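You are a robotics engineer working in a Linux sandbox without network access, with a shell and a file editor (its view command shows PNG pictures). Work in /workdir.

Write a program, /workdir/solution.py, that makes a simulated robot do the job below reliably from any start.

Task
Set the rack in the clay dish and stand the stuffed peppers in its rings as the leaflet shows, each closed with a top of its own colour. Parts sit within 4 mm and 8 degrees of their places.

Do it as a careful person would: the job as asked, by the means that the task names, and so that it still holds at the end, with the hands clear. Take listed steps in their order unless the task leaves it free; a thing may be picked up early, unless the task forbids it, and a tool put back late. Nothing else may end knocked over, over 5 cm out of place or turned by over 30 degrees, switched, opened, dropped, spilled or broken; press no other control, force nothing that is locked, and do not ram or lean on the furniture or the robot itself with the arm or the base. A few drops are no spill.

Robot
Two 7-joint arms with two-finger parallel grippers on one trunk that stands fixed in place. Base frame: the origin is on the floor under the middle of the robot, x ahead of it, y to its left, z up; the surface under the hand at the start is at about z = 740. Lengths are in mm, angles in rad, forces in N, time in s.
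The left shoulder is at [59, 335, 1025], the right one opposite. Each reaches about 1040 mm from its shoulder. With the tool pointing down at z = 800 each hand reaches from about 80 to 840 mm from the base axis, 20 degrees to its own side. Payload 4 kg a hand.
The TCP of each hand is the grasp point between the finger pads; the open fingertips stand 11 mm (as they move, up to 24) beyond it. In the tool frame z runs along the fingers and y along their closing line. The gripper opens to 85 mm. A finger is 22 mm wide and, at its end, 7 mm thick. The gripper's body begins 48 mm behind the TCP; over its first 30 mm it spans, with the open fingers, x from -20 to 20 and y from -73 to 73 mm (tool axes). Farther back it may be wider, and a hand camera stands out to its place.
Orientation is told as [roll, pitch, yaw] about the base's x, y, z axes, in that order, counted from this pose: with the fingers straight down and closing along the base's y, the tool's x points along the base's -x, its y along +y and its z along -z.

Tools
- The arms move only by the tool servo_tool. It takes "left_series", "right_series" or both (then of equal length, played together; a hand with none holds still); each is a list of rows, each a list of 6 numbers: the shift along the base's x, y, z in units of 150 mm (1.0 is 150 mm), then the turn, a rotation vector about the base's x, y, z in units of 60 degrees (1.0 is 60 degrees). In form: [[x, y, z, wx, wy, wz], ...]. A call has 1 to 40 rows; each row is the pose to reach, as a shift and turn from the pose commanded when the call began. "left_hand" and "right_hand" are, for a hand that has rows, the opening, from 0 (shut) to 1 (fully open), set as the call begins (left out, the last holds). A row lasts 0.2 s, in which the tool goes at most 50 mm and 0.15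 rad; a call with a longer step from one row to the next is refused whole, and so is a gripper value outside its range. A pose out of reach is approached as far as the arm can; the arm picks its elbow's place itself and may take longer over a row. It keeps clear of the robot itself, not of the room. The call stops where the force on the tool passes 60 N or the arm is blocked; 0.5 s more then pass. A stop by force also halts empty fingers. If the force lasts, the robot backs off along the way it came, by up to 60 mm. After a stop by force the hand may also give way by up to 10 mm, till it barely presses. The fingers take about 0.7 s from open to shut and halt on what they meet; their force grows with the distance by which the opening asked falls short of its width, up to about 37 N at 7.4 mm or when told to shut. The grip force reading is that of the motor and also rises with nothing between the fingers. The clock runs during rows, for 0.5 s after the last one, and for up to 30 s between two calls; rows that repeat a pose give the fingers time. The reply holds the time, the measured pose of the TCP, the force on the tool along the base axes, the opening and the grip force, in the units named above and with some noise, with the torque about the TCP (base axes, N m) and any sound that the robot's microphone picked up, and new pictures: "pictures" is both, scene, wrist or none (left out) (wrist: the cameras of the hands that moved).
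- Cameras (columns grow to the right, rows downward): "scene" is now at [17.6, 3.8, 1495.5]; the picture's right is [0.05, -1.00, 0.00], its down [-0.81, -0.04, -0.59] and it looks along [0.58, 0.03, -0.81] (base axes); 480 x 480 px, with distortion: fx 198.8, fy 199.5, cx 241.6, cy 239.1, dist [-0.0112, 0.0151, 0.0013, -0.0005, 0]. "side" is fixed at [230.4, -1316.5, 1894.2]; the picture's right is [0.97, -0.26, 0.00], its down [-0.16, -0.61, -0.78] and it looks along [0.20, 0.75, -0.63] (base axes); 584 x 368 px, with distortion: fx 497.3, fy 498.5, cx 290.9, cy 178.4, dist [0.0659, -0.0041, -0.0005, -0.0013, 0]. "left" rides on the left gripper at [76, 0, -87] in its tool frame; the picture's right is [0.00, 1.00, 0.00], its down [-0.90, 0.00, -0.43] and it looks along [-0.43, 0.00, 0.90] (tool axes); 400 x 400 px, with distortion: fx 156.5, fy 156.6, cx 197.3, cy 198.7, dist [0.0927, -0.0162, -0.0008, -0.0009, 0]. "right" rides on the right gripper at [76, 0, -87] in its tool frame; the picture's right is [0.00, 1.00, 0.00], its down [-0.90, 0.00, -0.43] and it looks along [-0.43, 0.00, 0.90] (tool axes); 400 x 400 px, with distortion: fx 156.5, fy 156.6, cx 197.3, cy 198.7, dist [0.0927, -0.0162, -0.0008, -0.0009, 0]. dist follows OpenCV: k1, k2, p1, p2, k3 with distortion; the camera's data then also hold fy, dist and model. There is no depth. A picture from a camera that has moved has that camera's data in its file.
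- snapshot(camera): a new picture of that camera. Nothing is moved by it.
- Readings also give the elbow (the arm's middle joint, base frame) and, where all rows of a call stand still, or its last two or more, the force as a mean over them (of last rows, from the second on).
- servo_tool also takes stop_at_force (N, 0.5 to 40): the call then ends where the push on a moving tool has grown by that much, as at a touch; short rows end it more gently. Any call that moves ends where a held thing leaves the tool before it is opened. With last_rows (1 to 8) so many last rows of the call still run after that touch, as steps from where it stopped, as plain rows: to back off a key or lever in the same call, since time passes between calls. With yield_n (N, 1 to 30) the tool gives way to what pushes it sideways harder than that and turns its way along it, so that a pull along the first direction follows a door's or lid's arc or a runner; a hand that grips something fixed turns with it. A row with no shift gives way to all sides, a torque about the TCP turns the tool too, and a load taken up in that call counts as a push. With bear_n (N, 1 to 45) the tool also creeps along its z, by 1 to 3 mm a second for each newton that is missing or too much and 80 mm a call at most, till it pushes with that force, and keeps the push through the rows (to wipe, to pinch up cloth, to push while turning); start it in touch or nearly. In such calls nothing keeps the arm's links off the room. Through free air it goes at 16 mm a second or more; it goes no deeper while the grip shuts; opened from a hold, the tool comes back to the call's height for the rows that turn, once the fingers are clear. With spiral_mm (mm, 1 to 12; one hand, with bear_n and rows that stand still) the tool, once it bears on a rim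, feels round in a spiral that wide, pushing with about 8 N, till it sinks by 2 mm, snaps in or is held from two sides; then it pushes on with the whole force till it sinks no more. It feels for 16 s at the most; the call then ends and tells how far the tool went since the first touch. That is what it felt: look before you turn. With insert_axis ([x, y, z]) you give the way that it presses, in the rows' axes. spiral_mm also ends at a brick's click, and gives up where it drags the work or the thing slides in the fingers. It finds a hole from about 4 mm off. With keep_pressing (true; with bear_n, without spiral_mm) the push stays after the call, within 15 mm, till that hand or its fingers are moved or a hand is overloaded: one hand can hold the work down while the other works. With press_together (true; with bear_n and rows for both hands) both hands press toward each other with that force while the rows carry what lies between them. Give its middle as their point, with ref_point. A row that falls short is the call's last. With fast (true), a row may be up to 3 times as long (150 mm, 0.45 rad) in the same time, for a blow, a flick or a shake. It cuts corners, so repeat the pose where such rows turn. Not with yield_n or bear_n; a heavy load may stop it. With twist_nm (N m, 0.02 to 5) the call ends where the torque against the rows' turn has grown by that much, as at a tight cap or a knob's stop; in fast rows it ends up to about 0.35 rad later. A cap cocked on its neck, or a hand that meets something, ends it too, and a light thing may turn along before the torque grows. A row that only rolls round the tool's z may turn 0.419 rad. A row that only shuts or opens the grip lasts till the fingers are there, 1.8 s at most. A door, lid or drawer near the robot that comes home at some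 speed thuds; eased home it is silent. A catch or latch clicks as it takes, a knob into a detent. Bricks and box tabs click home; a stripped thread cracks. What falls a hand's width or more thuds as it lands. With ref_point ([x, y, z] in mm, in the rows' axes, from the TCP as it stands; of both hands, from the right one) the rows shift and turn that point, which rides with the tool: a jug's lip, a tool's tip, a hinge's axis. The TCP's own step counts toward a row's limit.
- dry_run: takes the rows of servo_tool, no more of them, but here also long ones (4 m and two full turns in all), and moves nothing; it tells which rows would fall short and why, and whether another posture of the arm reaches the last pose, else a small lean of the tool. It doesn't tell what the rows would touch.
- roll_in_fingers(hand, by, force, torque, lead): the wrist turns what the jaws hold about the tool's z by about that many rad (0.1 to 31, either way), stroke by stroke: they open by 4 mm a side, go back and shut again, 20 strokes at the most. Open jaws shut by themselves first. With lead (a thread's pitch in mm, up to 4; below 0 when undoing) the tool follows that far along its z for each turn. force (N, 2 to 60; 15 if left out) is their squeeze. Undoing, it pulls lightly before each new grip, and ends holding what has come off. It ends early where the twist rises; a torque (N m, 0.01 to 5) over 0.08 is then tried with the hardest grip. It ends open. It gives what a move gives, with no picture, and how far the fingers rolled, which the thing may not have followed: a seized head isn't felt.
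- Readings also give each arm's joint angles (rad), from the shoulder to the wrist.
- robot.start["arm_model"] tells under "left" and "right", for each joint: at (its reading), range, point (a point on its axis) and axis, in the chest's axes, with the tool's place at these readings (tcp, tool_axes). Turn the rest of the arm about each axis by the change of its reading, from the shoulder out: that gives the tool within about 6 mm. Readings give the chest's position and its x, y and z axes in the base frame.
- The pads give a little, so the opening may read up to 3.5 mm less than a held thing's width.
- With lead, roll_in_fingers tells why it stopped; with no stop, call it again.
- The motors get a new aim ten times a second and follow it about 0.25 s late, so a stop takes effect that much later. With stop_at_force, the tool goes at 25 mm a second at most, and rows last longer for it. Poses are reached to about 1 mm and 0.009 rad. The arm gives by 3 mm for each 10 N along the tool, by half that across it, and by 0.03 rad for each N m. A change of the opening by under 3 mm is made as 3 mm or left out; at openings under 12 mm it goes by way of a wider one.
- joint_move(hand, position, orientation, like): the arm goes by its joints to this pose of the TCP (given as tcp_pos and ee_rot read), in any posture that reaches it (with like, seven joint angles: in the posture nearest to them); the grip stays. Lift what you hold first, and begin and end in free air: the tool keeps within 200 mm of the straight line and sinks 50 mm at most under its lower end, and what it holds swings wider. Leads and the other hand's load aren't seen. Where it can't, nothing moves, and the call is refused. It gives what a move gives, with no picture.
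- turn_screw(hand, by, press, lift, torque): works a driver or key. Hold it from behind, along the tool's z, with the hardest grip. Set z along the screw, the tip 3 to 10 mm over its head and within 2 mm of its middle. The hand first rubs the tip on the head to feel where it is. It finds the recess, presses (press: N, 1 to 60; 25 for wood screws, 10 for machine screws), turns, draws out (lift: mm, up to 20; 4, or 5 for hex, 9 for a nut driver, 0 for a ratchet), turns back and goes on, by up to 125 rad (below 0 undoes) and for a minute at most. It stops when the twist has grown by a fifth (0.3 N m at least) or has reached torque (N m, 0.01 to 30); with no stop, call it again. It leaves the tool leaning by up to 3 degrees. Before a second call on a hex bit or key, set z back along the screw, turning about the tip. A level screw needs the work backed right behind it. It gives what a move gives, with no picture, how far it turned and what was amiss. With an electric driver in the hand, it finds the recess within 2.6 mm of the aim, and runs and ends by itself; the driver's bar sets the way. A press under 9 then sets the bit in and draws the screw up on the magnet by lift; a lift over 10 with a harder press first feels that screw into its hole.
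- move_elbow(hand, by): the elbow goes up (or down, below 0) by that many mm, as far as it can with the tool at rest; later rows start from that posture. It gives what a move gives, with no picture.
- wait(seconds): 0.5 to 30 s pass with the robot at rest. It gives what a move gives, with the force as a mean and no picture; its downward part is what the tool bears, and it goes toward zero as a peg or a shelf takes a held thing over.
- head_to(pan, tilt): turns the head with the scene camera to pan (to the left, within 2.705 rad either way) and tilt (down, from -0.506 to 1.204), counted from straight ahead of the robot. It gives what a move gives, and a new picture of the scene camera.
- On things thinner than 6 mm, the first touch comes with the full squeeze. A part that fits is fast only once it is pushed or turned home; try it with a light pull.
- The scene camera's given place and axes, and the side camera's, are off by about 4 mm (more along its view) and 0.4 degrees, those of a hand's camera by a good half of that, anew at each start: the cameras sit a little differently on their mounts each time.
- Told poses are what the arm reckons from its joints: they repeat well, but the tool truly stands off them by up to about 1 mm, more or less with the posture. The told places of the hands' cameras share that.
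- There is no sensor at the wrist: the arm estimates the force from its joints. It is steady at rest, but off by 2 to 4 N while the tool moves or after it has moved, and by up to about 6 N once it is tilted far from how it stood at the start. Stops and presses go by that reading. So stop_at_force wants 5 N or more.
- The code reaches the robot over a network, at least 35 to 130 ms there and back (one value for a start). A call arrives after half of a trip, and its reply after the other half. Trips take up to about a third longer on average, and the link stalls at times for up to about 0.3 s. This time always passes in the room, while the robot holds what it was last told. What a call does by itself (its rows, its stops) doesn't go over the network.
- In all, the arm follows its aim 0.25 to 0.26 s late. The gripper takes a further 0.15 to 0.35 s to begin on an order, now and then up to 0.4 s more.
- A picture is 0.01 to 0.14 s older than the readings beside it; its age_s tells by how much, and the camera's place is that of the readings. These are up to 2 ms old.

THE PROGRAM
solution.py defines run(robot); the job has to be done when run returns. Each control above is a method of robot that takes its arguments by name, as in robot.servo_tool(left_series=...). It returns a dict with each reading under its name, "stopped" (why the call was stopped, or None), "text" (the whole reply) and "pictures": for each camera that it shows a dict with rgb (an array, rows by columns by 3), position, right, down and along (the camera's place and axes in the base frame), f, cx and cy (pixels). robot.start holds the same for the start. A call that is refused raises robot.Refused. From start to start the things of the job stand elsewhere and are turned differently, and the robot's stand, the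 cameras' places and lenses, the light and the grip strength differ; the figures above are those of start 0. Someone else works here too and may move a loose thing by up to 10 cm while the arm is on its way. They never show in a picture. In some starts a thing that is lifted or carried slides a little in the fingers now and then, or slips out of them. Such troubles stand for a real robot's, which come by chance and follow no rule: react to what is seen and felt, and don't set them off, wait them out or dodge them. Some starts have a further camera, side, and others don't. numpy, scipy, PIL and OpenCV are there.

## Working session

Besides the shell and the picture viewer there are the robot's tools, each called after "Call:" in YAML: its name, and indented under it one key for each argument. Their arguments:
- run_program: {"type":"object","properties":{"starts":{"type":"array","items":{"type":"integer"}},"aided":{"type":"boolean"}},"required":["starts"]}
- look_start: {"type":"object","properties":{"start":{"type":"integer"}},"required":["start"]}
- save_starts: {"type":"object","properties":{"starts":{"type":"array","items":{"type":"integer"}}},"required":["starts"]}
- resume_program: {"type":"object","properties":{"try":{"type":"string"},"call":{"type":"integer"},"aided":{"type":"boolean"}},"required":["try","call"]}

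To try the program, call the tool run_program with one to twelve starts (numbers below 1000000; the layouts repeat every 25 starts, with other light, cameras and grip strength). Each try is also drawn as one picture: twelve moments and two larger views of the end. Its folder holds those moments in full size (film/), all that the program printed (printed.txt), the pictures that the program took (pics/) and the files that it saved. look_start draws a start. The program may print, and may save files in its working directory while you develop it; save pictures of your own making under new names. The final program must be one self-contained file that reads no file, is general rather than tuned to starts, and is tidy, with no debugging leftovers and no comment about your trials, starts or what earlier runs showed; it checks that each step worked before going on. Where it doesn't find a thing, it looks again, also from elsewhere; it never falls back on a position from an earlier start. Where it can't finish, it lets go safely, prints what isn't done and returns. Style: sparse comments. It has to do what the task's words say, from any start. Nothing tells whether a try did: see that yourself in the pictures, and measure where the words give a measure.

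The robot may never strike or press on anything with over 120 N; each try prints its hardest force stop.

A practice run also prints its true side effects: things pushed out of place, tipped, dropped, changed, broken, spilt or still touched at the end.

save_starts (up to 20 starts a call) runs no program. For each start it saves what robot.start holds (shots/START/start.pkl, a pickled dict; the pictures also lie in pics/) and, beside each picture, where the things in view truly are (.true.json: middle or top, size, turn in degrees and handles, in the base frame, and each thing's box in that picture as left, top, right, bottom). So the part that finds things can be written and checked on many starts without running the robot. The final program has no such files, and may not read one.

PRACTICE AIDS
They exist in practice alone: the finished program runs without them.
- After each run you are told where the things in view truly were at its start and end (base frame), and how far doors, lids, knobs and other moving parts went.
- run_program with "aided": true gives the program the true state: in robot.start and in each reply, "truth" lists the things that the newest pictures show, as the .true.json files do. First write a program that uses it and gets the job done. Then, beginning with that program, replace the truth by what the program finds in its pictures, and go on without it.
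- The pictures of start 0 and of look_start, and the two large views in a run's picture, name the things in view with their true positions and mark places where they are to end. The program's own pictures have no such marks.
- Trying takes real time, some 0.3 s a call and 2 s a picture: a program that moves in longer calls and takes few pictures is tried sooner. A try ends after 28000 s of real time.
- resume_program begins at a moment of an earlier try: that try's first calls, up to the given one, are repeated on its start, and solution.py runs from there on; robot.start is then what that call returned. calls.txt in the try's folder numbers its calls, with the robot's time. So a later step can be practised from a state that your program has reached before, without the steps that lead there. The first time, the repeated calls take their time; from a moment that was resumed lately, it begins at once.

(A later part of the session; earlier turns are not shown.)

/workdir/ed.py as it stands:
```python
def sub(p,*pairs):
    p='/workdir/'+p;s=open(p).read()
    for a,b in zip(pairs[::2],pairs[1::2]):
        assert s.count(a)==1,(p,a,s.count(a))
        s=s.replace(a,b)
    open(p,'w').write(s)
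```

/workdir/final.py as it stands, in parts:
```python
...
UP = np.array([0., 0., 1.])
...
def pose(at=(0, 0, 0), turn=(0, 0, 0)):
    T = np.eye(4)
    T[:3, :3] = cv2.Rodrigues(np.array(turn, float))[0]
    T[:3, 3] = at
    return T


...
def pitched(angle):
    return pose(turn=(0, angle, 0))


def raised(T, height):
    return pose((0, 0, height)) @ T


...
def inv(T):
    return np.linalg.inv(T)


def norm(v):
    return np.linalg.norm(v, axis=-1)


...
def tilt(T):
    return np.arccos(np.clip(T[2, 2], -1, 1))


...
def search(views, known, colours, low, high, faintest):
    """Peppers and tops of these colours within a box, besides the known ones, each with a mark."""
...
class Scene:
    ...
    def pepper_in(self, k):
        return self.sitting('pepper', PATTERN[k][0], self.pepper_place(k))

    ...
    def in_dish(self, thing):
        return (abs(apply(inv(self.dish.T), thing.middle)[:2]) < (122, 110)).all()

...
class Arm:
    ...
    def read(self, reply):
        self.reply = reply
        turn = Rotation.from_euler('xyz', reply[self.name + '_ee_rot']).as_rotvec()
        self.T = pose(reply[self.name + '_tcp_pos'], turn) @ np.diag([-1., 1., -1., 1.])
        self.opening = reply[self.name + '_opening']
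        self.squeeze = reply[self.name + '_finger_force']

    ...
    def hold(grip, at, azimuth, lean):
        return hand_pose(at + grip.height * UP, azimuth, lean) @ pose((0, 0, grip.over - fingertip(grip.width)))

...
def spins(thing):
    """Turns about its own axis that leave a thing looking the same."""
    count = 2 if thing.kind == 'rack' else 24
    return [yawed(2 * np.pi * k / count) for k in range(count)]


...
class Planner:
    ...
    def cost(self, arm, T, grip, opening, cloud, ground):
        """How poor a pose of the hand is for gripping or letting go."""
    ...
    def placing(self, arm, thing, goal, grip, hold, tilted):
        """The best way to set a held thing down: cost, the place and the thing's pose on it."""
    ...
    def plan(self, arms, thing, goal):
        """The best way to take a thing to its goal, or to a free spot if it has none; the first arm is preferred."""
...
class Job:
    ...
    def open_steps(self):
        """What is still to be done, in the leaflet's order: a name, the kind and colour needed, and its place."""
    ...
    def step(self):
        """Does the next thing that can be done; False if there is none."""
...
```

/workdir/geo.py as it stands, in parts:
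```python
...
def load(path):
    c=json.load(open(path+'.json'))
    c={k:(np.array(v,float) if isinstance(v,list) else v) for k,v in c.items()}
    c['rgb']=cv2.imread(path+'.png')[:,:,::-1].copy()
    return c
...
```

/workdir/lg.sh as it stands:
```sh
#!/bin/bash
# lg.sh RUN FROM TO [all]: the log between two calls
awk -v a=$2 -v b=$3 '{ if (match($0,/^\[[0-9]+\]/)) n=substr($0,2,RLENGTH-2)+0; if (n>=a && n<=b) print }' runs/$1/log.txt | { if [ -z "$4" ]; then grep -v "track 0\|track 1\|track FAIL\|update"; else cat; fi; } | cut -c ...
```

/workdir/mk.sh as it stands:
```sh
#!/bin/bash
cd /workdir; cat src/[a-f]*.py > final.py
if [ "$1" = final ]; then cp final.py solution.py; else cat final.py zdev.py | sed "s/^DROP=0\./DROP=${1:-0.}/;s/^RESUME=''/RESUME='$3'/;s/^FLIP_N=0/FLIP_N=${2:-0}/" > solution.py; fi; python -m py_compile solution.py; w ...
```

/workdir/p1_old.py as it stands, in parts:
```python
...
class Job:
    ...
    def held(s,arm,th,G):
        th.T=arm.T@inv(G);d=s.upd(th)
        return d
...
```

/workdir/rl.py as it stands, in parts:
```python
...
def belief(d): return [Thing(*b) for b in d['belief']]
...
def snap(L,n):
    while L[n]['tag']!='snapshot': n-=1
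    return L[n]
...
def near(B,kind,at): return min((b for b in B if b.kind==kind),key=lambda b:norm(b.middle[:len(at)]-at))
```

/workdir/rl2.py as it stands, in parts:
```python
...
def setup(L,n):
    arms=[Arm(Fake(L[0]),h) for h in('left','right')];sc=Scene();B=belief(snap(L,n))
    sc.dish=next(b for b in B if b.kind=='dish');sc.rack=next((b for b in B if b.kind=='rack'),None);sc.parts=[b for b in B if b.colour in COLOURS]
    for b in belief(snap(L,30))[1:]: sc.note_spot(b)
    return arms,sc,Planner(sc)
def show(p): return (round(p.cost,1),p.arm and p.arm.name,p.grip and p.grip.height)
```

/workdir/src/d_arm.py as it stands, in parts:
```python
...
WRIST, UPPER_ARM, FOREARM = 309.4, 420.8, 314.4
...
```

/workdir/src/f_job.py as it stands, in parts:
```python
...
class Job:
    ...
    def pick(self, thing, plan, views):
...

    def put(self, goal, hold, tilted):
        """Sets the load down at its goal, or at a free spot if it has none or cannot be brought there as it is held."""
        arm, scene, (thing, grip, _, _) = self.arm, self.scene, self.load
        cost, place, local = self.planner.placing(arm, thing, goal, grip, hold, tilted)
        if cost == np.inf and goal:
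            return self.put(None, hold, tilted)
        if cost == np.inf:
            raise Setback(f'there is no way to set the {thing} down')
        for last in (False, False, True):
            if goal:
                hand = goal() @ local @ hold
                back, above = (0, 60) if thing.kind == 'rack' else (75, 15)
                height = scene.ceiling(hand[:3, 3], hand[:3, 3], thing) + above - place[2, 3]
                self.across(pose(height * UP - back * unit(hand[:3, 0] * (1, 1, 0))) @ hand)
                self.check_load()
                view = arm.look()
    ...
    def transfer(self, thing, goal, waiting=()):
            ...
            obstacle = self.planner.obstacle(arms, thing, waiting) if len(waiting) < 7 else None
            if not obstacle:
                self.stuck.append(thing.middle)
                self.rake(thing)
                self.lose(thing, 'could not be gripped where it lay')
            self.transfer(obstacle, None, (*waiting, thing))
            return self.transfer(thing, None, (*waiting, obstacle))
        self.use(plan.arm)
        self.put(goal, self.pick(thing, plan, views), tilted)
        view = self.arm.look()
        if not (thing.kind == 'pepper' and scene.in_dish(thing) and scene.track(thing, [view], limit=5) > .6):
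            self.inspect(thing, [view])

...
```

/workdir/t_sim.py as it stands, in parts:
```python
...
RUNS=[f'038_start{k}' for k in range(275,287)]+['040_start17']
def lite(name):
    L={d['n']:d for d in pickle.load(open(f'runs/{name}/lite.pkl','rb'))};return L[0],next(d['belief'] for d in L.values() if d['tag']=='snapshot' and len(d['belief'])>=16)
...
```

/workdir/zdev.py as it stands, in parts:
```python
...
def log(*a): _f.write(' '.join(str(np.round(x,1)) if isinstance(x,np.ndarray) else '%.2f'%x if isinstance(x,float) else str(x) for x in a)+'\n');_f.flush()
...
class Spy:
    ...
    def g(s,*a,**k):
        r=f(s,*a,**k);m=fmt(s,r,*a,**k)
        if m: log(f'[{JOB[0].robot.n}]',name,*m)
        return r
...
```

```bash
cd /workdir; cat src/e_plan.py; cat src/d_arm.py
```

```text
# ---------------------------------------------------------------- planning

# Height of the grasp on the thing, reach of the fingertips past it, width there; openings to come, hold and let go.
Grip = namedtuple('Grip', 'height over width wide ask free')
SHOULDER = Grip(47, 12, 47.5, 66, 43, 58)
WAIST = Grip(35, 8, 45, 66, 40.5, 58)
ENDS = Grip(30, 17.5, 60, 78, 55.5, 74)
BY_STEM = Grip(28, 7.5, 9.6, 36, 7, 25)
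ACROSS_STEM = Grip(31, 3.5, 9.6, 30, 7, 25)
BY_RIM = Grip(8, 6, 40, 58, 36, 52)
BY_FACES = Grip(7.4, -9.5, 14.8, 32, 12, 28)
SPOKE = Grip(RING_HEIGHT, 12, 26.4, 50, 18, 50)
SHUT = Grip(0, 0, 0, 0, 0, 0)

Plan = namedtuple('Plan', 'cost arm grip spin hold')

# Tilts at which a part may be let go; a top rights itself from a small one.
RESTS = {'pepper': (0, LYING, -LYING), 'top': (0, .35, -.35, .7, -.7, OVERTURNED, -OVERTURNED)}


def holds(thing):
    """Ways to hold a thing: cost, grip and the hand's pose in the thing's frame."""
    def hold(grip, at, azimuth, lean):
        return hand_pose(at + grip.height * UP, azimuth, lean) @ pose((0, 0, grip.over - fingertip(grip.width)))

    if thing.kind == 'rack':
        return [(6 * lean ** 2, SPOKE, hold(SPOKE, ring_place(bearing) / 2, np.radians(bearing + side), lean))
                for bearing in (0, 60, 120) for side in (-90, 90) for lean in (0, .15, .3, .4)]
    usual, other = (SHOULDER, WAIST) if thing.kind == 'pepper' else (BY_STEM, BY_RIM)
    leans = np.arange(-20, 20) * .16
    ways = [(4 * (lean - .48) ** 2, usual, lean) for lean in leans if -.05 - tilt(thing.T) < lean < .85]
    if tilt(thing.T) > 1:
        ways += [(5, other, lean) for lean in leans]
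        ways += [(5, ACROSS_STEM, lean) for lean in leans if thing.kind == 'top' and .85 < abs(lean) < 1.65]
    found = [(cost, grip, hold(grip, 0, 0, lean)) for cost, grip, lean in ways if grip is not BY_STEM or lean > -.85]
    for side in (-np.pi / 2, np.pi / 2) if tilt(thing.T) > 1 else ():
        if thing.kind == 'pepper':
            across = pose(ENDS.height * UP) @ pitched(-LYING) @ pose(-ENDS.height * UP)
            found.append((8, ENDS, across @ hold(ENDS, 0, side, 0)))
        else:
            found.append((12, BY_FACES, hold(BY_FACES, 0, 0, np.pi / 2) @ yawed(side)))
    narrow = [(cost + 4, grip._replace(wide=grip.width + 7, free=grip.width + 7), T) for cost, grip, T in found]
    return found + narrow


def spins(thing):
    """Turns about its own axis that leave a thing looking the same."""
    count = 2 if thing.kind == 'rack' else 24
    return [yawed(2 * np.pi * k / count) for k in range(count)]


def hover(T, distance):
    """The pose from which the open fingers come straight down round the thing."""
    return pose(distance * unit(UP - T[:3, 1] * T[2, 1])) @ T


def leaflet_cost(corners):
    return (max((corners[:, 0] - LEAFLET_X - corners[:, 2] + TABLE).max() + 15, 0) / 20) ** 2


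def facing_cost(T):
    """A part that is left lying should point at the robot, since it is taken from that end."""
    return 8 * (tilt(T) > 1) * (1 + T[:2, 2] @ unit(T[:2, 3]))


class Planner:
    def __init__(self, scene):
        self.scene = scene
        self.failed = []

    def cost(self, arm, T, grip, opening, cloud, ground):
        """How poor a pose of the hand is for gripping or letting go."""
        lean = np.arccos(np.clip(-T[2, 2], -1, 1))
        if lean > 1.05:
            return np.inf
        corners = hand_corners(grip.width)
        heights = apply(T, corners)[:, 2] - ground
        body = heights[corners[:, 2] < -40].min()
        cost = max(arm.strain(T), arm.strain(raised(T, 80))) if heights.min() > 1.5 and body > 12 else np.inf
        gap = min(hand_gap(hover(T, h), opening, cloud) for h in (0, 18, 40)) if cost < np.inf else 0
        if gap < 1.5:
            return np.inf
        cost += (max(9 - gap, 0) / 3) ** 2 + (max(35 - body, 0) / 12) ** 2
        cost += (max(lean - .7, 0) / .2) ** 2 + 8 * T[2, 1] ** 2
        tried = sum(norm(F[:3, 3] - T[:3, 3]) < 25 and np.trace(F[:3, :3].T @ T[:3, :3]) > 2.75 for F in self.failed)
        return cost + 6 * tried + leaflet_cost(apply(T, corners))

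    def spots(self, arm, thing):
        """The best few free spots that lie well apart and within the arm's reach."""
        chosen = []
        for cost, spot in self.scene.free_spots(thing):
            strain = min(arm.strain(hand_pose(spot + 60 * UP, heading(spot - arm.shoulder), lean)) for lean in (0, .5))
            if strain < 12 and all(norm(spot - other) > 60 for _, other in chosen):
                chosen.append((cost, spot))
        return chosen[:5]

    def sites(self, arm, thing, goal, grip, hold, tilted):
        """Where the thing can be let go: cost, the place and the thing's attitude there."""
        if goal:
            return [(0, goal(), np.eye(4))]
        found, spots = [], self.spots(arm, thing)
        for rest in RESTS.get(thing.kind, ()):
            low = apply(pitched(rest), HULLS[thing.kind])[:, 2].min()
            drop = max(low + 3 - apply(pitched(rest) @ hold, hand_corners(grip.width))[:, 2].min(), 0)
            if drop < 10:
                futile = rest != 0 and abs(rest) > tilted - .7
                attitude = pose((-MIDDLES[thing.kind] * np.sin(rest), 0, drop - low)) @ pitched(rest)
                extra = (drop / 4) ** 2 + 6 * min(rest ** 2, 2) + 25 * futile
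                found += [(cost + extra, pose(spot), attitude) for cost, spot in spots]
        return found

    def placing(self, arm, thing, goal, grip, hold, tilted):
        """The best way to set a held thing down: cost, the place and the thing's pose on it."""
        options = [(np.inf, None, None)]
        for cost, place, attitude in sorted(self.sites(arm, thing, goal, grip, hold, tilted), key=first):
            if cost < options[0][0]:
                cloud = self.scene.cloud(place[:3, 3], place[:3, 3], 200, thing)
                for local in (spin @ attitude for spin in spins(thing)):
                    effort = self.cost(arm, place @ local @ hold, grip, grip.free, cloud, place[2, 3])
                    options.append((cost + effort + facing_cost(place @ local), place, local))
                options.sort(key=first)
        return options[0]

    def plan(self, arms, thing, goal):
        """The best way to take a thing to its goal, or to a free spot if it has none; the first arm is preferred."""
        cloud, ground = self.scene.cloud(thing.middle, thing.middle, 200, thing), max(thing.hull[:, 2].min(), TABLE)
        if thing.kind == 'rack':
            cloud = np.vstack([cloud, thing.hull[HULLS['rack'][:, 2] > RING_HEIGHT + 5]])
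        best = Plan(np.inf, *[None] * 4)
        for (cost, grip, hold), (rank, arm) in itertools.product(sorted(holds(thing), key=first), enumerate(arms)):
            if rank + cost >= best.cost:
                continue
            picking, spin = min(((self.cost(arm, thing.T @ spin @ hold, grip, grip.wide, cloud, ground), spin)
                                 for spin in spins(thing)), key=first)
            if rank + cost + picking < best.cost:
                placing = self.placing(arm, thing, goal, grip, hold, tilt(thing.T))[0]
                best = min(best, Plan(rank + cost + picking + placing, arm, grip, spin, hold), key=first)
        return best

    def obstacle(self, arms, thing, waiting):
        """The part that is best moved to get at a thing, if any would help; a top goes before its pepper."""
        scene, parts = self.scene, self.scene.parts

        def stack(part):
            """The part and what lies on it, from the top down."""
            pile = [other for other in parts if other is not thing and apart(other, part) < 25]
            return sorted((other for other in pile if other.middle[2] >= part.middle[2]), key=lambda p: -p.middle[2])

        def apart(one, other):
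            return norm((one.middle - other.middle)[:2])

        near = [part for part in parts if part not in (thing, *waiting) and apart(part, thing) < 100]
        options = [(np.inf, None)]
        for part in near:
            effort = min(self.plan(arms, stack(part)[0], None).cost, 60)
            for group in (stack(part), near):
                scene.parts = [other for other in parts if other not in group]
                options.append((effort + self.plan(arms, thing, None).cost + 4 * len(group), stack(part)[0]))
                scene.parts = parts
        return min(options, key=first)[1]

    def raking(self, arm, thing):
        """The pose in which the shut fingertips rest on a thing at the dish's wall, and a stroke away from it."""
        wall = (thing.middle - self.scene.dish.hull) * (1, 1, 0)
        away = unit(wall[norm(wall) < norm(wall).min() + 10].mean(0))
        stroke = pose(45 * away)
        cloud, hull = self.scene.cloud(thing.middle, thing.middle, 200, thing), thing.hull
        options = [(np.inf, None)]
        for back, side, lean in itertools.product((12, 6, 0), (-1, 1), (0, .25, .5)):
            at = np.r_[(thing.middle - back * away)[:2], 0]
            at[2] = hull[norm((hull - at)[:, :2]) < 11, 2].max(initial=thing.middle[2]) - 4
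            T = hand_pose(at, heading(away) + side * np.pi / 2, lean) @ pose((0, 0, -fingertip(0)))
            if norm(wall).min() < 70 and hand_gap(stroke @ T, 0, cloud) > 3:
                options.append((self.cost(arm, T, SHUT, 0, cloud, TABLE) + 4 * lean - back / 2, T))
        return min(options, key=first)[1], stroke

    def vantages(self, arm, thing, count):
        """Hand poses from which the camera sees the thing slantwise and from well separated sides."""
        middle = thing.middle
        rise = self.scene.ceiling(middle, middle) + (140 if thing.colour in COLOURS else 190) - middle[2]
        cloud = self.scene.cloud(middle, middle, 120, thing) - middle
        options = []
        for bearing, slant in itertools.product(np.arange(12) * np.pi / 6, (.8, .4)):
            way = np.array([slant * np.cos(bearing), slant * np.sin(bearing), 1])
            hidden = (norm(np.cross(cloud, unit(way)))[cloud @ way > 15] < 14).sum()
            base = min(hidden / 4, 4) + 1.5 * ((slant < .6) == (thing.colour in COLOURS))
            for turn, lean in itertools.product((-1.2, -.6, 0, .6, 1.2), (.1, .45, .8)):
                T = hand_pose((0, 0, 0), heading(middle - arm.shoulder) + turn, lean)
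                T[:3, 3] = middle + rise * way - apply(T, MOUNT[:3, 3])
                x, y, z = apply(inv(T @ MOUNT), middle)
                off = np.hypot(x / .8, (y + .4 * z) / .4) / max(z, 1)
                if off < 1:
                    cost = base + off ** 2 + arm.strain(T) + leaflet_cost(apply(T, hand_corners(85)))
                    options.append((cost, bearing, T))
        options, chosen = [option for option in options if option[0] < np.inf], []
        while options and len(chosen) < count:
            _, taken, best = min(options, key=first)
            chosen.append(best)
            options = [(cost + 12 * max(np.cos(bearing - taken), 0) ** 2, bearing, T) for cost, bearing, T in options]
        return sorted(chosen, key=lambda T: norm(T[:3, 3] - arm.aim[:3, 3]))

# ---------------------------------------------------------------- arms

WRIST, UPPER_ARM, FOREARM = 309.4, 420.8, 314.4
EASY_POSTURE = [0, .2, 0, 1.8, 0, 1.05, 0]


def hand_pose(at, azimuth, lean):
    """Fingers down and leaning towards the azimuth, with the camera on that side."""
    return pose(at) @ yawed(azimuth) @ pitched(-lean) @ FLIP


def swing_and_twist(T):
    down = T[:3, 2]
    swing = unit(np.cross(-UP, down)) * np.arccos(np.clip(-down[2], -1, 1))
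    return swing, heading((pose(turn=-swing) @ T)[:3, 0])


class Arm:
    def __init__(self, robot, name):
        self.robot, self.name = robot, name
        self.side = 1 if name == 'left' else -1
        model = robot.start['arm_model'][name]
        self.shoulder = np.array(model['point'][1]) + robot.start['chest position']
        self.parked = hand_pose((400, 560 * self.side, 1000), .4 * self.side, .1)
        self.read(robot.start)
        self.aim = self.T
        roll = robot.start[name + '_joint angles'][6] * np.sign(np.dot(model['axis'][6], UP))
        self.twist = self.twist_near(self.T, roll)
        self.correction = np.eye(4)

    def read(self, reply):
        self.reply = reply
        turn = Rotation.from_euler('xyz', reply[self.name + '_ee_rot']).as_rotvec()
        self.T = pose(reply[self.name + '_tcp_pos'], turn) @ np.diag([-1., 1., -1., 1.])
        self.opening = reply[self.name + '_opening']
        self.squeeze = reply[self.name + '_finger_force']

    def twist_near(self, T, roll=0.):
        """The hand's turn about the upright, counted so that the last joint stays near that roll."""
        straight = heading(T[:3, 3] - self.shoulder) + roll
        return straight + wrap(swing_and_twist(T)[1] - straight)

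    def strain(self, T):
        """How awkward a pose is for the arm; infinite if out of reach."""
        arm = T[:3, 3] - WRIST * T[:3, 2] - self.shoulder
        length = norm(arm)
        other_hand = self.parked[:2, 3] * (1, -1)
        room = min(norm(T[:2, 3] - other_hand), norm((arm + self.shoulder)[:2] - other_hand))
        if not 275 < length < 722 or arm[0] < 60 or room < 290:
            return np.inf
        along = (UPPER_ARM ** 2 - FOREARM ** 2 + length ** 2) / (2 * length)
        elbow = unit(arm) * along + unit(UP - unit(arm) * unit(arm)[2]) * np.sqrt(UPPER_ARM ** 2 - along ** 2)
        forearm = unit(arm - elbow)
        bend = np.arctan2(T[:3, 2] @ np.cross(unit(np.cross(UP, arm)), forearm), T[:3, 2] @ forearm)
        roll = abs(wrap(swing_and_twist(T)[1] - heading(arm)))
        if bend > 1.95 or roll > 2.5:
            return np.inf
        stretch, crossing = max(length - 670, 330 - length, 0), max(-self.side * T[1, 3] - 120, 0)
        return .3 * roll ** 2 + (stretch / 40) ** 2 + (crossing / 90) ** 2 + min(max(.65 - bend, 0) / .14, 4.5) ** 2

    def contorted(self):
        joints = self.reply[self.name + '_joint angles']
        return min(joints[1], joints[5]) < 0 or max(abs(joints[0]), abs(joints[2]), abs(joints[4])) > 1.8

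    def path(self, goals, step):
        poses, start, twist = [], self.aim, self.twist
        for goal in goals:
            lean = swing_and_twist(start)[0]
            swing = swing_and_twist(goal)[0] - lean
            turn = self.twist_near(goal) - twist
            shift = goal[:3, 3] - start[:3, 3]
            count = int(max(norm(shift) / step, np.hypot(norm(swing), turn) / .125)) + 1
            for k in np.arange(1, count + 1) / count:
                poses.append(pose(start[:3, 3] + k * shift, lean + k * swing) @ yawed(twist + k * turn) @ FLIP)
            start, twist = goal, twist + turn
        return poses

    def row(self, T):
        turn = Rotation.from_matrix(T[:3, :3] @ self.aim[:3, :3].T).as_rotvec()
        return np.r_[(T[:3, 3] - self.aim[:3, 3]) / 150, turn / (np.pi / 3)].tolist()

    def go(self, *goals, step=45., grip=None, rest=0, **options):
        """Moves through the goals and tells whether the hand got there."""
        poses = self.path(goals or [self.aim], step)
        poses += poses[-1:] * rest
        if grip is not None:
            options[self.name + '_hand'] = grip / 85
        while poses:
            part, poses = poses[:22], poses[22:]
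            self.read(self.robot.servo_tool(**{self.name + '_series': [self.row(T) for T in part]}, **options))
            short = 'out of reach' in self.reply['text'] or norm(self.T[:3, 3] - part[-1][:3, 3]) > 12
            arrived = not (short or self.reply['stopped'])
            if short and not self.reply['stopped']:
                self.read(self.robot.wait(seconds=1))
            self.aim = part[-1] if arrived and 'bear_n' not in options else self.T
            self.twist += wrap(swing_and_twist(self.aim)[1] - self.twist)
            if not arrived:
                return False
        return True

    def home(self):
        """Goes to a high pose in the arm's easiest posture."""
        goal = hand_pose((450, 260 * self.side, 1000), 0, .1)
        try:
            self.read(self.robot.joint_move(hand=self.name, position=goal[:3, 3].tolist(),
                                            orientation=[0, .1, np.pi], like=EASY_POSTURE))
            self.aim, self.twist = self.T, self.twist_near(self.T)
        except self.robot.Refused:
            self.go(goal)

    def picture(self):
        return self.robot.snapshot(camera=self.name)['pictures'][self.name]

    def look(self):
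        return View(self.picture(), self.correction, self.opening)

    def holds(self, grip):
        return self.opening > grip.ask + (.5 if self.squeeze > 2.5 else 1.5)
```

```bash
cd /workdir; W=200 ./lg.sh 041_start317 394 448 all | head -40; cat rl.py; cat rl2.py
```

```text
[394] track 0.87 2 0.83 0.89 green pepper at [ 780. -221.  783.] tilt 1 err [-0.9  1.2  1.3] true tilt 0
[394] track 0.83 2 0.80 0.85 green pepper at [ 781. -221.  782.] tilt 0 err [-0.5  1.1  0. ] true tilt 0
[394] measure True green pepper at [ 781. -221.  782.] tilt 0 err [-0.5  1.1  0. ] true tilt 0
[394] plan 1.61 right 47 0.32 True
[397] track 0.94 1 1.00 0.90 green pepper at [ 780. -221.  780.] tilt 1 err [-1.1  1.  -1.6] true tilt 0
[397] track 0.86 3 0.86 0.86 green pepper at [ 781. -221.  782.] tilt 0 err [-0.5  1.   0. ] true tilt 0
[398] feel_to [-0.   1.2 -0. ] None [0.1, -0.1, 0.2] 66.00 0.00
[399] track 0.94 1 0.93 0.94 green pepper at [ 780. -221.  781.] tilt 2 err [-1.2  0.7 -1.4] true tilt 0
[402] track 0.95 1 0.97 0.94 green pepper at [ 778. -220.  849.] tilt 2 err [-1.5  1.2 -2.1] true tilt 3
[405] feel_to [-0.6  0.4  0.2] None [-0.1, -1.4, -1.0] 46.50 12.00
[406] feel_to [0.9 1.  3.8] touch [0.1, -1.6, 0.9] 46.50 12.00
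[416] track 0.88 3 0.90 0.87 green pepper at [ 767. -216.  784.] tilt 1 err [-0.7  0.1  1.6] true tilt 0
[416] track 0.86 3 0.88 0.85 green pepper at [ 768. -216.  782.] tilt 0 err [-0.4 -0.2  0. ] true tilt 0
[416] measure True green pepper at [ 768. -216.  782.] tilt 0 err [-0.4 -0.2  0. ] true tilt 0
[416] === green pepper goal t 652.60
[424] track 0.87 2 0.89 0.86 green pepper at [ 767. -216.  784.] tilt 1 err [-0.7 -0.2  1.9] true tilt 0
[424] track 0.83 2 0.82 0.84 green pepper at [ 768. -216.  782.] tilt 0 err [-0.2 -0.3  0. ] true tilt 0
[424] measure True green pepper at [ 768. -216.  782.] tilt 0 err [-0.2 -0.3  0. ] true tilt 0
[424] plan 1.61 right 47 0.32 True
[428] track 0.94 1 0.99 0.91 green pepper at [ 767. -216.  780.] tilt 1 err [-0.9  0.2 -1.7] true tilt 0
[428] track 0.86 3 0.87 0.84 green pepper at [ 768. -216.  782.] tilt 0 err [-0.3 -0.   0. ] true tilt 0
[429] feel_to [-0.7 -0.4 -0.8] None [0.3, -1.0, 1.2] 66.00 0.00
[430] track 0.94 1 0.93 0.94 green pepper at [ 767. -216.  781.] tilt 2 err [-1.   0.1 -1.3] true tilt 0
[433] track 0.94 1 0.95 0.93 green pepper at [ 766. -216.  853.] tilt 2 err [-2.3 -0.5 -2.3] true tilt 0
[436] feel_to [-1.2 -0.3 -0.9] None [1.9, -1.3, -0.3] 46.50 11.00
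[437] feel_to [-0.7 -0.1  1.8] None [-1.1, 0.0, 2.4] 46.50 11.50
[447] track 0.88 3 0.91 0.86 green pepper at [ 766. -214.  784.] tilt 1 err [-1.1  1.   1.9] true tilt 0
[447] track 0.85 3 0.88 0.84 green pepper at [ 766. -214.  782.] tilt 0 err [-0.7  0.5  0. ] true tilt 0
[447] measure True green pepper at [ 766. -214.  782.] tilt 0 err [-0.7  0.5  0. ] true tilt 0
[447] === green pepper goal t 693.20
import sys;sys.path.insert(0,'/workdir')
from dev import *
def load(name):
    L=run(name);return {d['n']:d for d in L}
def view(d):
    h=hand(d);return View(d['pictures'][h],d['fix'],d['opening'])
def belief(d): return [Thing(*b) for b in d['belief']]
def side(d): return next((h for h in('left','right') if h+'_hand' in d['kw'] or d['kw'].get('hand')==h or d['kw'].get('camera')==h),None)
def snap(L,n):
    while L[n]['tag']!='snapshot': n-=1
    return L[n]
def tile(v,t,r=75,s=2,extra=()):
    a=overlay(v,[t,*extra],s,(t.middle,r));u=(v.project(t.middle)*s).astype(int).clip(0,400*s)
    m=np.pad(cv2.resize(np.uint8(v.vivid[...,COLOURS.index(t.colour)]*255),None,fx=s,fy=s),r*s)[u[1]:u[1]+2*r*s,u[0]:u[0]+2*r*s];return np.vstack([a,np.dstack([m]*3)])
def near(B,kind,at): return min((b for b in B if b.kind==kind),key=lambda b:norm(b.middle[:len(at)]-at))
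from rl import *
for _f in sorted(glob.glob('/workdir/src/[d-f]*.py')): exec(compile(open(_f).read(),_f,'exec'))
class Fake:
    def __init__(s,st): s.start=st
def setup(L,n):
    arms=[Arm(Fake(L[0]),h) for h in('left','right')];sc=Scene();B=belief(snap(L,n))
    sc.dish=next(b for b in B if b.kind=='dish');sc.rack=next((b for b in B if b.kind=='rack'),None);sc.parts=[b for b in B if b.colour in COLOURS]
    for b in belief(snap(L,30))[1:]: sc.note_spot(b)
    return arms,sc,Planner(sc)
def show(p): return (round(p.cost,1),p.arm and p.arm.name,p.grip and p.grip.height)
```

```bash
cd /workdir; cat > t317.py <<'E'
from rl2 import *
L=load('041_start317')
arms,sc,pl=setup(L,424)
for t in sc.things: print(t,np.round(t.middle),round(np.degrees(tilt(t.T))))
th=near(sc.parts,'pepper',(768,-216))
k=5;goal=partial(sc.pepper_place,k)
print([bool(sc.pepper_in(k)) for k in range(7)],np.round(goal()[:3,3]))
p=pl.plan(arms[::-1],th,goal);print(show(p))
print(np.round(p.hold,2))
cloud=sc.cloud(goal()[:3,3],goal()[:3,3],200,th)
def costs(hold): return [round(float(pl.cost(p.arm,goal()@s@hold,p.grip,p.grip.free,cloud,goal()[2,3])),1) for s in spins(th)]
print(costs(p.hold))
d=snap(L,436);print(d['n'])
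for n in (433,434,435,436,437,438,439,440): print(n,L[n]['tag'],L[n]['kw'],L[n].get('right_tcp_pos'))
for n in(433,):
    b=near(belief(L[n]),'pepper',(766,-216))
    print(np.round(inv(b.T)@L[n]['T'],2))
b=near(belief(snap(L,438+3)),'pepper',(766,-216))
for dz in(0,1,2,3,4):
    print(dz,costs(raised(p.hold,dz)))
for dl in(-.04,-.02,.02,.04):
    print(dl,costs(pose(47*UP)@pitched(dl)@pose(-47*UP)@p.hold))
for dy in(-2,-1,1,2):
    print('y',dy,costs(pose((0,dy,0))@p.hold))
E
python t317.py
```

```text
clay dish [700.  74. 782.] 0
wire rack [701.  75. 783.] 0
green pepper [ 877. -317.  784.] 0
red top [ 623. -357.  755.] 23
red top [586. 302. 762.] 0
green top [627. 435. 762.] 0
green top [ 538. -255.  750.] 0
green top [ 519. -185.  750.] 0
yellow top [554. 402. 751.] 13
green pepper [641. 107. 791.] 0
green top [ 856. -125.  762.] 0
green pepper [642.  40. 791.] 0
red pepper [699. 144. 791.] 0
red pepper [701.   5. 791.] 0
yellow pepper [702.  75. 791.] 0
green pepper [ 768. -216.  784.] 0
[True, True, True, True, True, False, False] [760.  41. 759.]
(np.float64(1.6), 'right', 47)
[[ 0.95  0.    0.31 -3.06]
 [ 0.   -1.    0.    0.  ]
 [ 0.31  0.   -0.95 56.23]
 [ 0.    0.    0.    1.  ]]
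[inf, inf, inf, inf, inf, inf, inf, inf, inf, inf, inf, inf, inf, inf, inf, inf, inf, inf, inf, 1.5, 3.2, inf, inf, inf]
433
433 snapshot {'camera': 'right'} None
434 servo_tool {} [762.5, -215.4, 882.3]
435 servo_tool {} [762.7, -215.8, 848.0]
436 servo_tool {'stop_at_force': 6} [762.2, -215.5, 818.7]
437 servo_tool {'stop_at_force': 5} [763.6, -215.2, 808.4]
438 servo_tool {'right_hand': 0.6823529411764706} [763.6, -215.2, 808.1]
439 servo_tool {} [763.7, -215.8, 898.1]
440 snapshot {'camera': 'right'} None
[[  0.95   0.     0.31  -5.11]
 [  0.    -1.     0.    -0.59]
 [  0.31   0.    -0.95 129.2 ]
 [  0.     0.     0.     1.  ]]
0 [inf, inf, inf, inf, inf, inf, inf, inf, inf, inf, inf, inf, inf, inf, inf, inf, inf, inf, inf, 1.5, 3.2, inf, inf, inf]
1 [inf, inf, inf, inf, inf, inf, inf, inf, inf, inf, inf, inf, inf, inf, inf, inf, inf, inf, inf, 1.5, 3.0, inf, inf, inf]
2 [inf, inf, inf, inf, inf, inf, inf, inf, inf, inf, inf, inf, inf, inf, inf, inf, inf, inf, inf, 1.5, 2.9, inf, inf, inf]
3 [inf, inf, inf, inf, inf, inf, inf, inf, inf, inf, inf, inf, inf, inf, inf, inf, inf, inf, inf, 1.5, 2.8, inf, inf, inf]
4 [inf, inf, inf, inf, inf, inf, inf, inf, inf, inf, inf, inf, inf, inf, inf, inf, inf, inf, inf, 1.6, 2.7, inf, inf, inf]
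-0.04 [inf, inf, inf, inf, inf, inf, inf, inf, inf, inf, inf, inf, inf, inf, inf, inf, inf, inf, 7.4, 1.1, 3.2, inf, inf, inf]
-0.02 [inf, inf, inf, inf, inf, inf, inf, inf, inf, inf, inf, inf, inf, inf, inf, inf, inf, inf, inf, 1.2, 3.1, inf, inf, inf]
0.02 [inf, inf, inf, inf, inf, inf, inf, inf, inf, inf, inf, inf, inf, inf, inf, inf, inf, inf, inf, inf, inf, inf, inf, inf]
0.04 [inf, inf, inf, inf, inf, inf, inf, inf, inf, inf, inf, inf, inf, inf, inf, inf, inf, inf, inf, inf, inf, inf, inf, inf]
y -2 [inf, inf, inf, inf, inf, inf, inf, inf, inf, inf, inf, inf, inf, inf, inf, inf, inf, inf, inf, 1.5, 2.8, inf, inf, inf]
y -1 [inf, inf, inf, inf, inf, inf, inf, inf, inf, inf, inf, inf, inf, inf, inf, inf, inf, inf, inf, 1.5, 3.1, inf, inf, inf]
y 1 [inf, inf, inf, inf, inf, inf, inf, inf, inf, inf, inf, inf, inf, inf, inf, inf, inf, inf, inf, 1.5, 3.9, inf, inf, inf]
y 2 [inf, inf, inf, inf, inf, inf, inf, inf, inf, inf, inf, inf, inf, inf, inf, inf, inf, inf, inf, 1.5, 5.0, inf, inf, inf]
```

```bash
cd /workdir; cat > fallback.py <<'E'
import glob,re,os
for f in sorted(glob.glob('runs/0[234]*/log.txt')):
    L=open(f).read().split('\n');out=[]
    blocks=[];cur=None
    for l in L:
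        if '===' in l: cur=[l];blocks.append(cur)
        elif cur is not None: cur.append(l)
    for b in blocks:
        pl=[l for l in b if '] plan ' in l]
        if len(pl)==1 and pl[0].endswith('True') and not any('SETBACK' in l for l in b) and 'rack' not in b[0]:
            kind=b[0].split('=== ')[1].split(' goal')[0]
            m=[l for l in b if ('] track' in l or '] measure' in l) and kind+' at' in l]
            z=float(re.search(r'at \[(.*?)\]',m[-1]).group(1).split()[2])
            if z<(786 if 'pepper' in kind else 800): out.append((b[0][:30],pl[0][6:40]))
    if out: print(f,len(out),out[:3])
E
python fallback.py; python - <<'E'
import pickle
L=pickle.load(open('/workdir/runs/041_start317/lite.pkl','rb'))
print(L[0]['arm_model']['right']['range'])
E
```

```text
runs/033_start228/log.txt 5 [('[228] === green pepper goal t ', 'plan 3.09 right 47 0.32 True'), ('[259] === green pepper goal t ', 'plan 2.80 right 47 0.32 True'), ('[291] === green pepper goal t ', 'plan 2.80 right 47 0.32 True')]
runs/038_start277/log.txt 5 [('[199] === green pepper goal t ', 'plan 4.13 right 47 0.32 True'), ('[229] === green pepper goal t ', 'plan 4.10 right 47 0.32 True'), ('[260] === green pepper goal t ', 'plan 4.10 right 47 0.32 True')]
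runs/041_start317/log.txt 14 [('[386] === green pepper goal t ', 'plan 1.61 right 47 0.32 True'), ('[416] === green pepper goal t ', 'plan 1.61 right 47 0.32 True'), ('[447] === green pepper goal t ', 'plan 1.61 right 47 0.32 True')]
[[-3.05433, 3.05433], [-2.19911, 2.19911], [-3.05433, 3.05433], [0.03491, 2.53073], [-3.05433, 3.05433], [-2.04204, 2.04204], [-3.05433, 3.05433]]
```

```bash
cd /workdir; cp -r src src_bak7; python - <<'E'
from ed import sub
sub('src/f_job.py','''    def put(self, goal, hold, tilted):
        """Sets the load down at its goal, or at a free spot if it has none or cannot be brought there as it is held."""
        arm, scene, (thing, grip, _, _) = self.arm, self.scene, self.load
        cost, place, local = self.planner.placing(arm, thing, goal, grip, hold, tilted)
        if cost == np.inf and goal:
            return self.put(None, hold, tilted)
        if cost == np.inf:
''','''    def put(self, goal, plan, hold, tilted):
        """Sets the load down at its goal, or at a free spot if it has none."""
        arm, scene, (thing, grip, _, _) = self.arm, self.scene, self.load
        cost, place, local = self.planner.placing(arm, thing, goal, grip, hold, tilted)
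        if cost == np.inf:
            cost, place, local = self.planner.placing(arm, thing, goal, grip, plan.hold, tilted)
        if cost == np.inf:
''','self.put(goal, self.pick(thing, plan, views), tilted)','self.put(goal, plan, self.pick(thing, plan, views), tilted)')
sub('src/d_arm.py','(stretch / 40) ** 2','(stretch / 35) ** 4')
E
cat > t317.py <<'E'
from rl2 import *
def reach(arm,T): return round(float(norm(T[:3,3]-WRIST*T[:3,2]-arm.shoulder)))
for r,n in(('041_start317',424),('038_start277',237),('033_start228',267)):
    try: L=load(r)
    except Exception as e: print(r,e);continue
    arms,sc,pl=setup(L,n)
    k=next(k for k in range(7) if not sc.pepper_in(k));goal=partial(sc.pepper_place,k)
    th=min((p for p in sc.parts if p.kind=='pepper' and not sc.in_dish(p)),key=lambda p:norm(p.middle-goal()[:3,3]))
    p=pl.plan(arms[::-1],th,goal);c,place,local=pl.placing(p.arm,th,goal,p.grip,p.hold,0)
    print(r,k,np.round(th.middle),np.round(goal()[:3,3]),show(p),round(float(np.arccos(-p.hold[2,2])),2),reach(p.arm,th.T@p.spin@p.hold),reach(p.arm,place@local@p.hold),reach(p.arm,raised(place@local@p.hold,80)))
E
python t317.py; grep -n "put\b\|put(" t_sim.py zdev.py | head
```

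```text
041_start317 5 [ 768. -216.  784.] [760.  41. 759.] (np.float64(2.9), 'right', 47) 0.48 617 657 670
038_start277 6 [ 704. -237.  784.] [710. 110. 759.] (np.float64(4.6), 'right', 47) 0.32 581 694 708
033_start228 6 [ 724. -209.  784.] [713. 111. 759.] (np.float64(3.8), 'right', 47) 0.48 598 666 678
t_sim.py:20:    def put(s,goal,hold,tilted):
```

```bash
cd /workdir; cat t_sim.py; cat simstat.py; nproc
```

```text
"""t_sim.py N [seed]: decision logic with stubbed motion; a part slips and lands lying against its neighbours"""
from rl2 import *
import time
from multiprocessing import Pool
RUNS=[f'038_start{k}' for k in range(275,287)]+['040_start17']
def lite(name):
    L={d['n']:d for d in pickle.load(open(f'runs/{name}/lite.pkl','rb'))};return L[0],next(d['belief'] for d in L.values() if d['tag']=='snapshot' and len(d['belief'])>=16)
class Sim(Job):
    def __init__(s,st,B):
        s.arms=[Arm(Fake(st),h) for h in('left','right')];s.scene=sc=Scene();s.planner=Planner(sc);s.arm=s.arms[0];s.load=None;s.attempts=Counter();s.stuck=[];s.log=''
        B=[Thing(k,c,T.copy()) for k,c,T in B];sc.dish,sc.rack,sc.parts=B[0],B[1],B[2:];sc.track=lambda *a,**k:1;sc.note_front()
        for a in s.arms: a.look=lambda:None
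    def use(s,a): s.arm=a
    def inspect(s,*a): return []
    def lose(s,th,why): s.log+=f' [{th} stuck]';raise Setback(why)
    def rake(s,th):
        T,stroke=s.planner.raking(s.arm,th)
        if T is not None: s.log+=' rake';th.T=pose(stroke[:3,3]*.5)@th.T
    def pick(s,th,plan,v): th.T=th.T@plan.spin;s.scene.note_spot(th);s.load=Load(th,plan.grip,plan.hold,None);s.cost=plan.cost;return plan.hold
    def put(s,goal,hold,tilted):
        th=s.load.thing;c,place,local=s.planner.placing(s.arm,th,goal,s.load.grip,hold,tilted);th.T=place@local
        if tilt(th.T)>1: s.planner.failed.append(th.T@hold)
        if th.kind=='top' and tilt(th.T)<1: th.T=place
        s.log+=f" {th.colour[0]}{th.kind[0]}{'G' if goal else 'a'}{s.cost:.0f}";s.load=None
def one(seed):
    rng=np.random.default_rng(seed);name=RUNS[seed%len(RUNS)];j=Sim(*lite(name));sc=j.scene;t0=time.time()
    for _ in range(1+(rng.random()<.2)): sc.note_spot(sc.rack)
    sc.rack.T=sc.rack_place();k=rng.choice([0,0,0,1,1,2,3,4,5,6,7,8,10])
    for i in range(k+1):
        name_,need,goal=j.open_steps()[0];th=min((p for p in sc.parts if (p.kind,p.colour)==need and p not in sc.seated()),key=lambda t:norm(t.middle-goal()[:3,3]))
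        sc.note_spot(th)
        if i<k: th.T=goal()
    home=th.middle;others=[p for p in sc.parts if p is not th];C=np.vstack([p.hull[::2] for p in others])
    def gap():
        q=abs(apply(inv(sc.dish.T),th.hull));wall=norm((q[:,:2]-(98,86)).clip(0))-20;ear=norm(np.c_[(q[:,:2]-(132,33)).clip(0),(33-q[:,2]).clip(0)])
        c=C[norm(C-th.middle)<80];return min(wall[q[:,2]<41].min(),ear.min(),norm(c[:,None]-th.hull[::3]).min(initial=50)-3)
    while True:
        at=home+(goal()[:3,3]-home)*rng.choice([0,rng.random()])+rng.normal(0,22,3);T=pose(at)@yawed(rng.uniform(0,6.3))@pitched(LYING if th.kind=='pepper' else OVERTURNED)@pose(-MIDDLES[th.kind]*UP)
        th.T=raised(T,752-apply(T,HULLS[th.kind])[:,2].min())
        if gap()>0 and th.middle[0]<sc.dish.middle[0]+200: break
    way=unit(rng.normal(0,1,3)*(1,1,0))
    for _ in range(rng.integers(30)):
        if gap()>1.5: th.T=pose(1.5*way)@th.T
    s=f'{seed} {name[9:]} k{k} {th.middle[:2].round()} {np.degrees(heading(th.T[:3,2])):.0f}:';ok='LOOP';n=len(j.open_steps())
    for _ in range(12):
        try:
            if not j.step(): ok='END';break
        except Setback: pass
        left=[x[0] for x in j.open_steps()]
        if name_ not in left: ok='ok' if len(left)>=n-1 else 'ORDER';break
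        if len(left)<n: ok='ORDER';break
    return ok,s+j.log+f' {time.time()-t0:.0f}s'
if __name__=='__main__':
    a=int(sys.argv[2]) if sys.argv[2:] else 0;S=range(a,a+int(sys.argv[1])) if sys.argv[1].isdigit() else eval(sys.argv[1]);R=[]
    with Pool(2) as P:
        for ok,s in P.imap(one,S):
            R.append(ok);print(ok,s[:230],flush=True)
    print(Counter(R))
import sys,re
from collections import Counter
for f in sys.argv[1:]:
    L=[l for l in open(f) if l[:2] in('ok','OR','LO','EN')];print(f,Counter(l.split()[0] for l in L),sorted(Counter(len(re.findall(r' \w\w[aG]\d',l)) for l in L).items()))
2
```

```bash
cd /workdir; sed -i 's/def put(s,goal,hold,tilted)/def put(s,goal,plan,hold,tilted)/' t_sim.py; cat > t_full.py <<'E'
"""all steps with stubbed motion on jittered layouts; reach of the noisy hold"""
from t_sim import *
class Full(Sim):
    def put(s,goal,plan,hold,tilted):
        th=s.load.thing;g=s.load.grip;P=pose(g.height*UP)
        noisy=P@pose(s.rng.normal(0,1.2,3),s.rng.normal(0,.025,3)*(1,1,0)*(.4 if th.kind=='rack' else 1))@inv(P)@hold
        c,place,local=s.planner.placing(s.arm,th,goal,g,noisy,tilted);fb=c==np.inf
        if fb: c,place,local=s.planner.placing(s.arm,th,goal,g,plan.hold,tilted)
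        H=place@local@noisy;r=max(norm(T[:3,3]-WRIST*T[:3,2]-s.arm.shoulder) for T in(H,raised(H,80),th.T@hold))
        s.rec.append((th.kind,bool(goal),s.cost,fb,r));th.T=place@local;s.load=None
def full(seed):
    rng=np.random.default_rng(seed);j=Full(*lite(RUNS[seed%len(RUNS)]));j.rng=rng;j.rec=[];sc=j.scene
    J=pose((*rng.normal(0,12,2),0))
    for t in sc.things: t.T=J@t.T
    for _ in range(30):
        try:
            if not j.step(): break
        except Setback: pass
    return seed,len(j.open_steps()),j.rec
if __name__=='__main__':
    with Pool(2) as P:
        for seed,left,rec in P.imap(full,range(int(sys.argv[1]))):
            print(seed,left,len(rec),'maxcost %.1f'%max(r[2] for r in rec),'fallbacks',sum(r[3] for r in rec),'reach %.0f'%max(r[4] for r in rec),flush=True)
E
(OMP_NUM_THREADS=1 timeout 550 python t_full.py 52 | awk '{printf "%s | ", $0} NR%3==0{print ""}')
```

```text
0 0 15 maxcost 2.7 fallbacks 0 reach 721 | 1 0 15 maxcost 5.8 fallbacks 0 reach 697 | 2 0 15 maxcost 5.9 fallbacks 0 reach 688 | 
3 0 15 maxcost 6.2 fallbacks 0 reach 719 | 4 0 15 maxcost 2.1 fallbacks 0 reach 698 | 5 0 16 maxcost 10.4 fallbacks 0 reach 692 | 
6 0 15 maxcost 5.3 fallbacks 0 reach 706 | 7 0 15 maxcost 3.2 fallbacks 0 reach 696 | 8 0 16 maxcost 3.6 fallbacks 0 reach 687 | 
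9 0 15 maxcost 3.5 fallbacks 0 reach 712 | 10 0 15 maxcost 8.8 fallbacks 0 reach 684 | 11 0 15 maxcost 8.7 fallbacks 0 reach 696 | 
12 0 15 maxcost 4.2 fallbacks 0 reach 708 | 13 0 15 maxcost 2.3 fallbacks 0 reach 710 | 14 0 15 maxcost 5.8 fallbacks 0 reach 687 | 
15 0 15 maxcost 5.8 fallbacks 0 reach 692 | 16 0 15 maxcost 6.2 fallbacks 0 reach 717 | 17 0 15 maxcost 2.3 fallbacks 0 reach 683 | 
18 0 16 maxcost 10.4 fallbacks 0 reach 708 | 19 0 15 maxcost 5.4 fallbacks 0 reach 698 | 20 0 15 maxcost 3.2 fallbacks 0 reach 688 | 
21 0 16 maxcost 4.1 fallbacks 0 reach 683 | 22 0 15 maxcost 4.3 fallbacks 0 reach 706 | 23 0 15 maxcost 7.9 fallbacks 0 reach 696 | 
24 0 15 maxcost 7.6 fallbacks 1 reach 696 | 25 0 15 maxcost 4.0 fallbacks 0 reach 715 | 26 0 15 maxcost 1.4 fallbacks 0 reach 692 | 
27 0 15 maxcost 5.8 fallbacks 0 reach 709 | 28 0 15 maxcost 5.7 fallbacks 0 reach 686 | 29 0 15 maxcost 6.2 fallbacks 0 reach 706 | 
30 0 15 maxcost 2.2 fallbacks 0 reach 685 | 31 0 16 maxcost 10.5 fallbacks 0 reach 693 | 32 0 15 maxcost 5.6 fallbacks 0 reach 713 | 
33 0 15 maxcost 3.3 fallbacks 0 reach 687 | 34 0 16 maxcost 3.6 fallbacks 0 reach 686 | 35 0 15 maxcost 3.1 fallbacks 0 reach 692 | 
36 0 15 maxcost 8.8 fallbacks 0 reach 691 | 37 0 15 maxcost 7.2 fallbacks 1 reach 699 | 38 0 15 maxcost 7.5 fallbacks 2 reach 723 | 
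39 0 15 maxcost 3.0 fallbacks 0 reach 714 | 40 0 15 maxcost 5.9 fallbacks 0 reach 700 | 41 0 15 maxcost 5.7 fallbacks 0 reach 702 | 
42 0 15 maxcost 6.3 fallbacks 0 reach 711 | 43 0 15 maxcost 2.2 fallbacks 0 reach 684 | 44 0 16 maxcost 10.5 fallbacks 0 reach 705 | 
45 0 15 maxcost 5.9 fallbacks 0 reach 698 | 46 0 15 maxcost 3.2 fallbacks 0 reach 677 | 47 0 16 maxcost 3.6 fallbacks 0 reach 686 | 
48 0 15 maxcost 3.0 fallbacks 0 reach 706 | 49 0 15 maxcost 7.7 fallbacks 0 reach 689 | 50 0 15 maxcost 7.3 fallbacks 0 reach 696 | 
51 0 15 maxcost 3.1 fallbacks 0 reach 691 | 
```

```bash
cd /workdir; OMP_NUM_THREADS=1 timeout 570 python t_sim.py 200 1000 > sim7.txt; python simstat.py sim7.txt; grep -v "^ok" sim7.txt | head; ./mk.sh 0.
```

```text
sim7.txt Counter({'ok': 199, 'ORDER': 1}) [(1, 106), (2, 58), (3, 30), (4, 5), (5, 1)]
ORDER 1126 283 k6 [806.  34.] 112: [green pepper stuck] [green pepper stuck] [green pepper stuck] ytG1 2s
Counter({'ok': 199, 'ORDER': 1})
1750 solution.py
```

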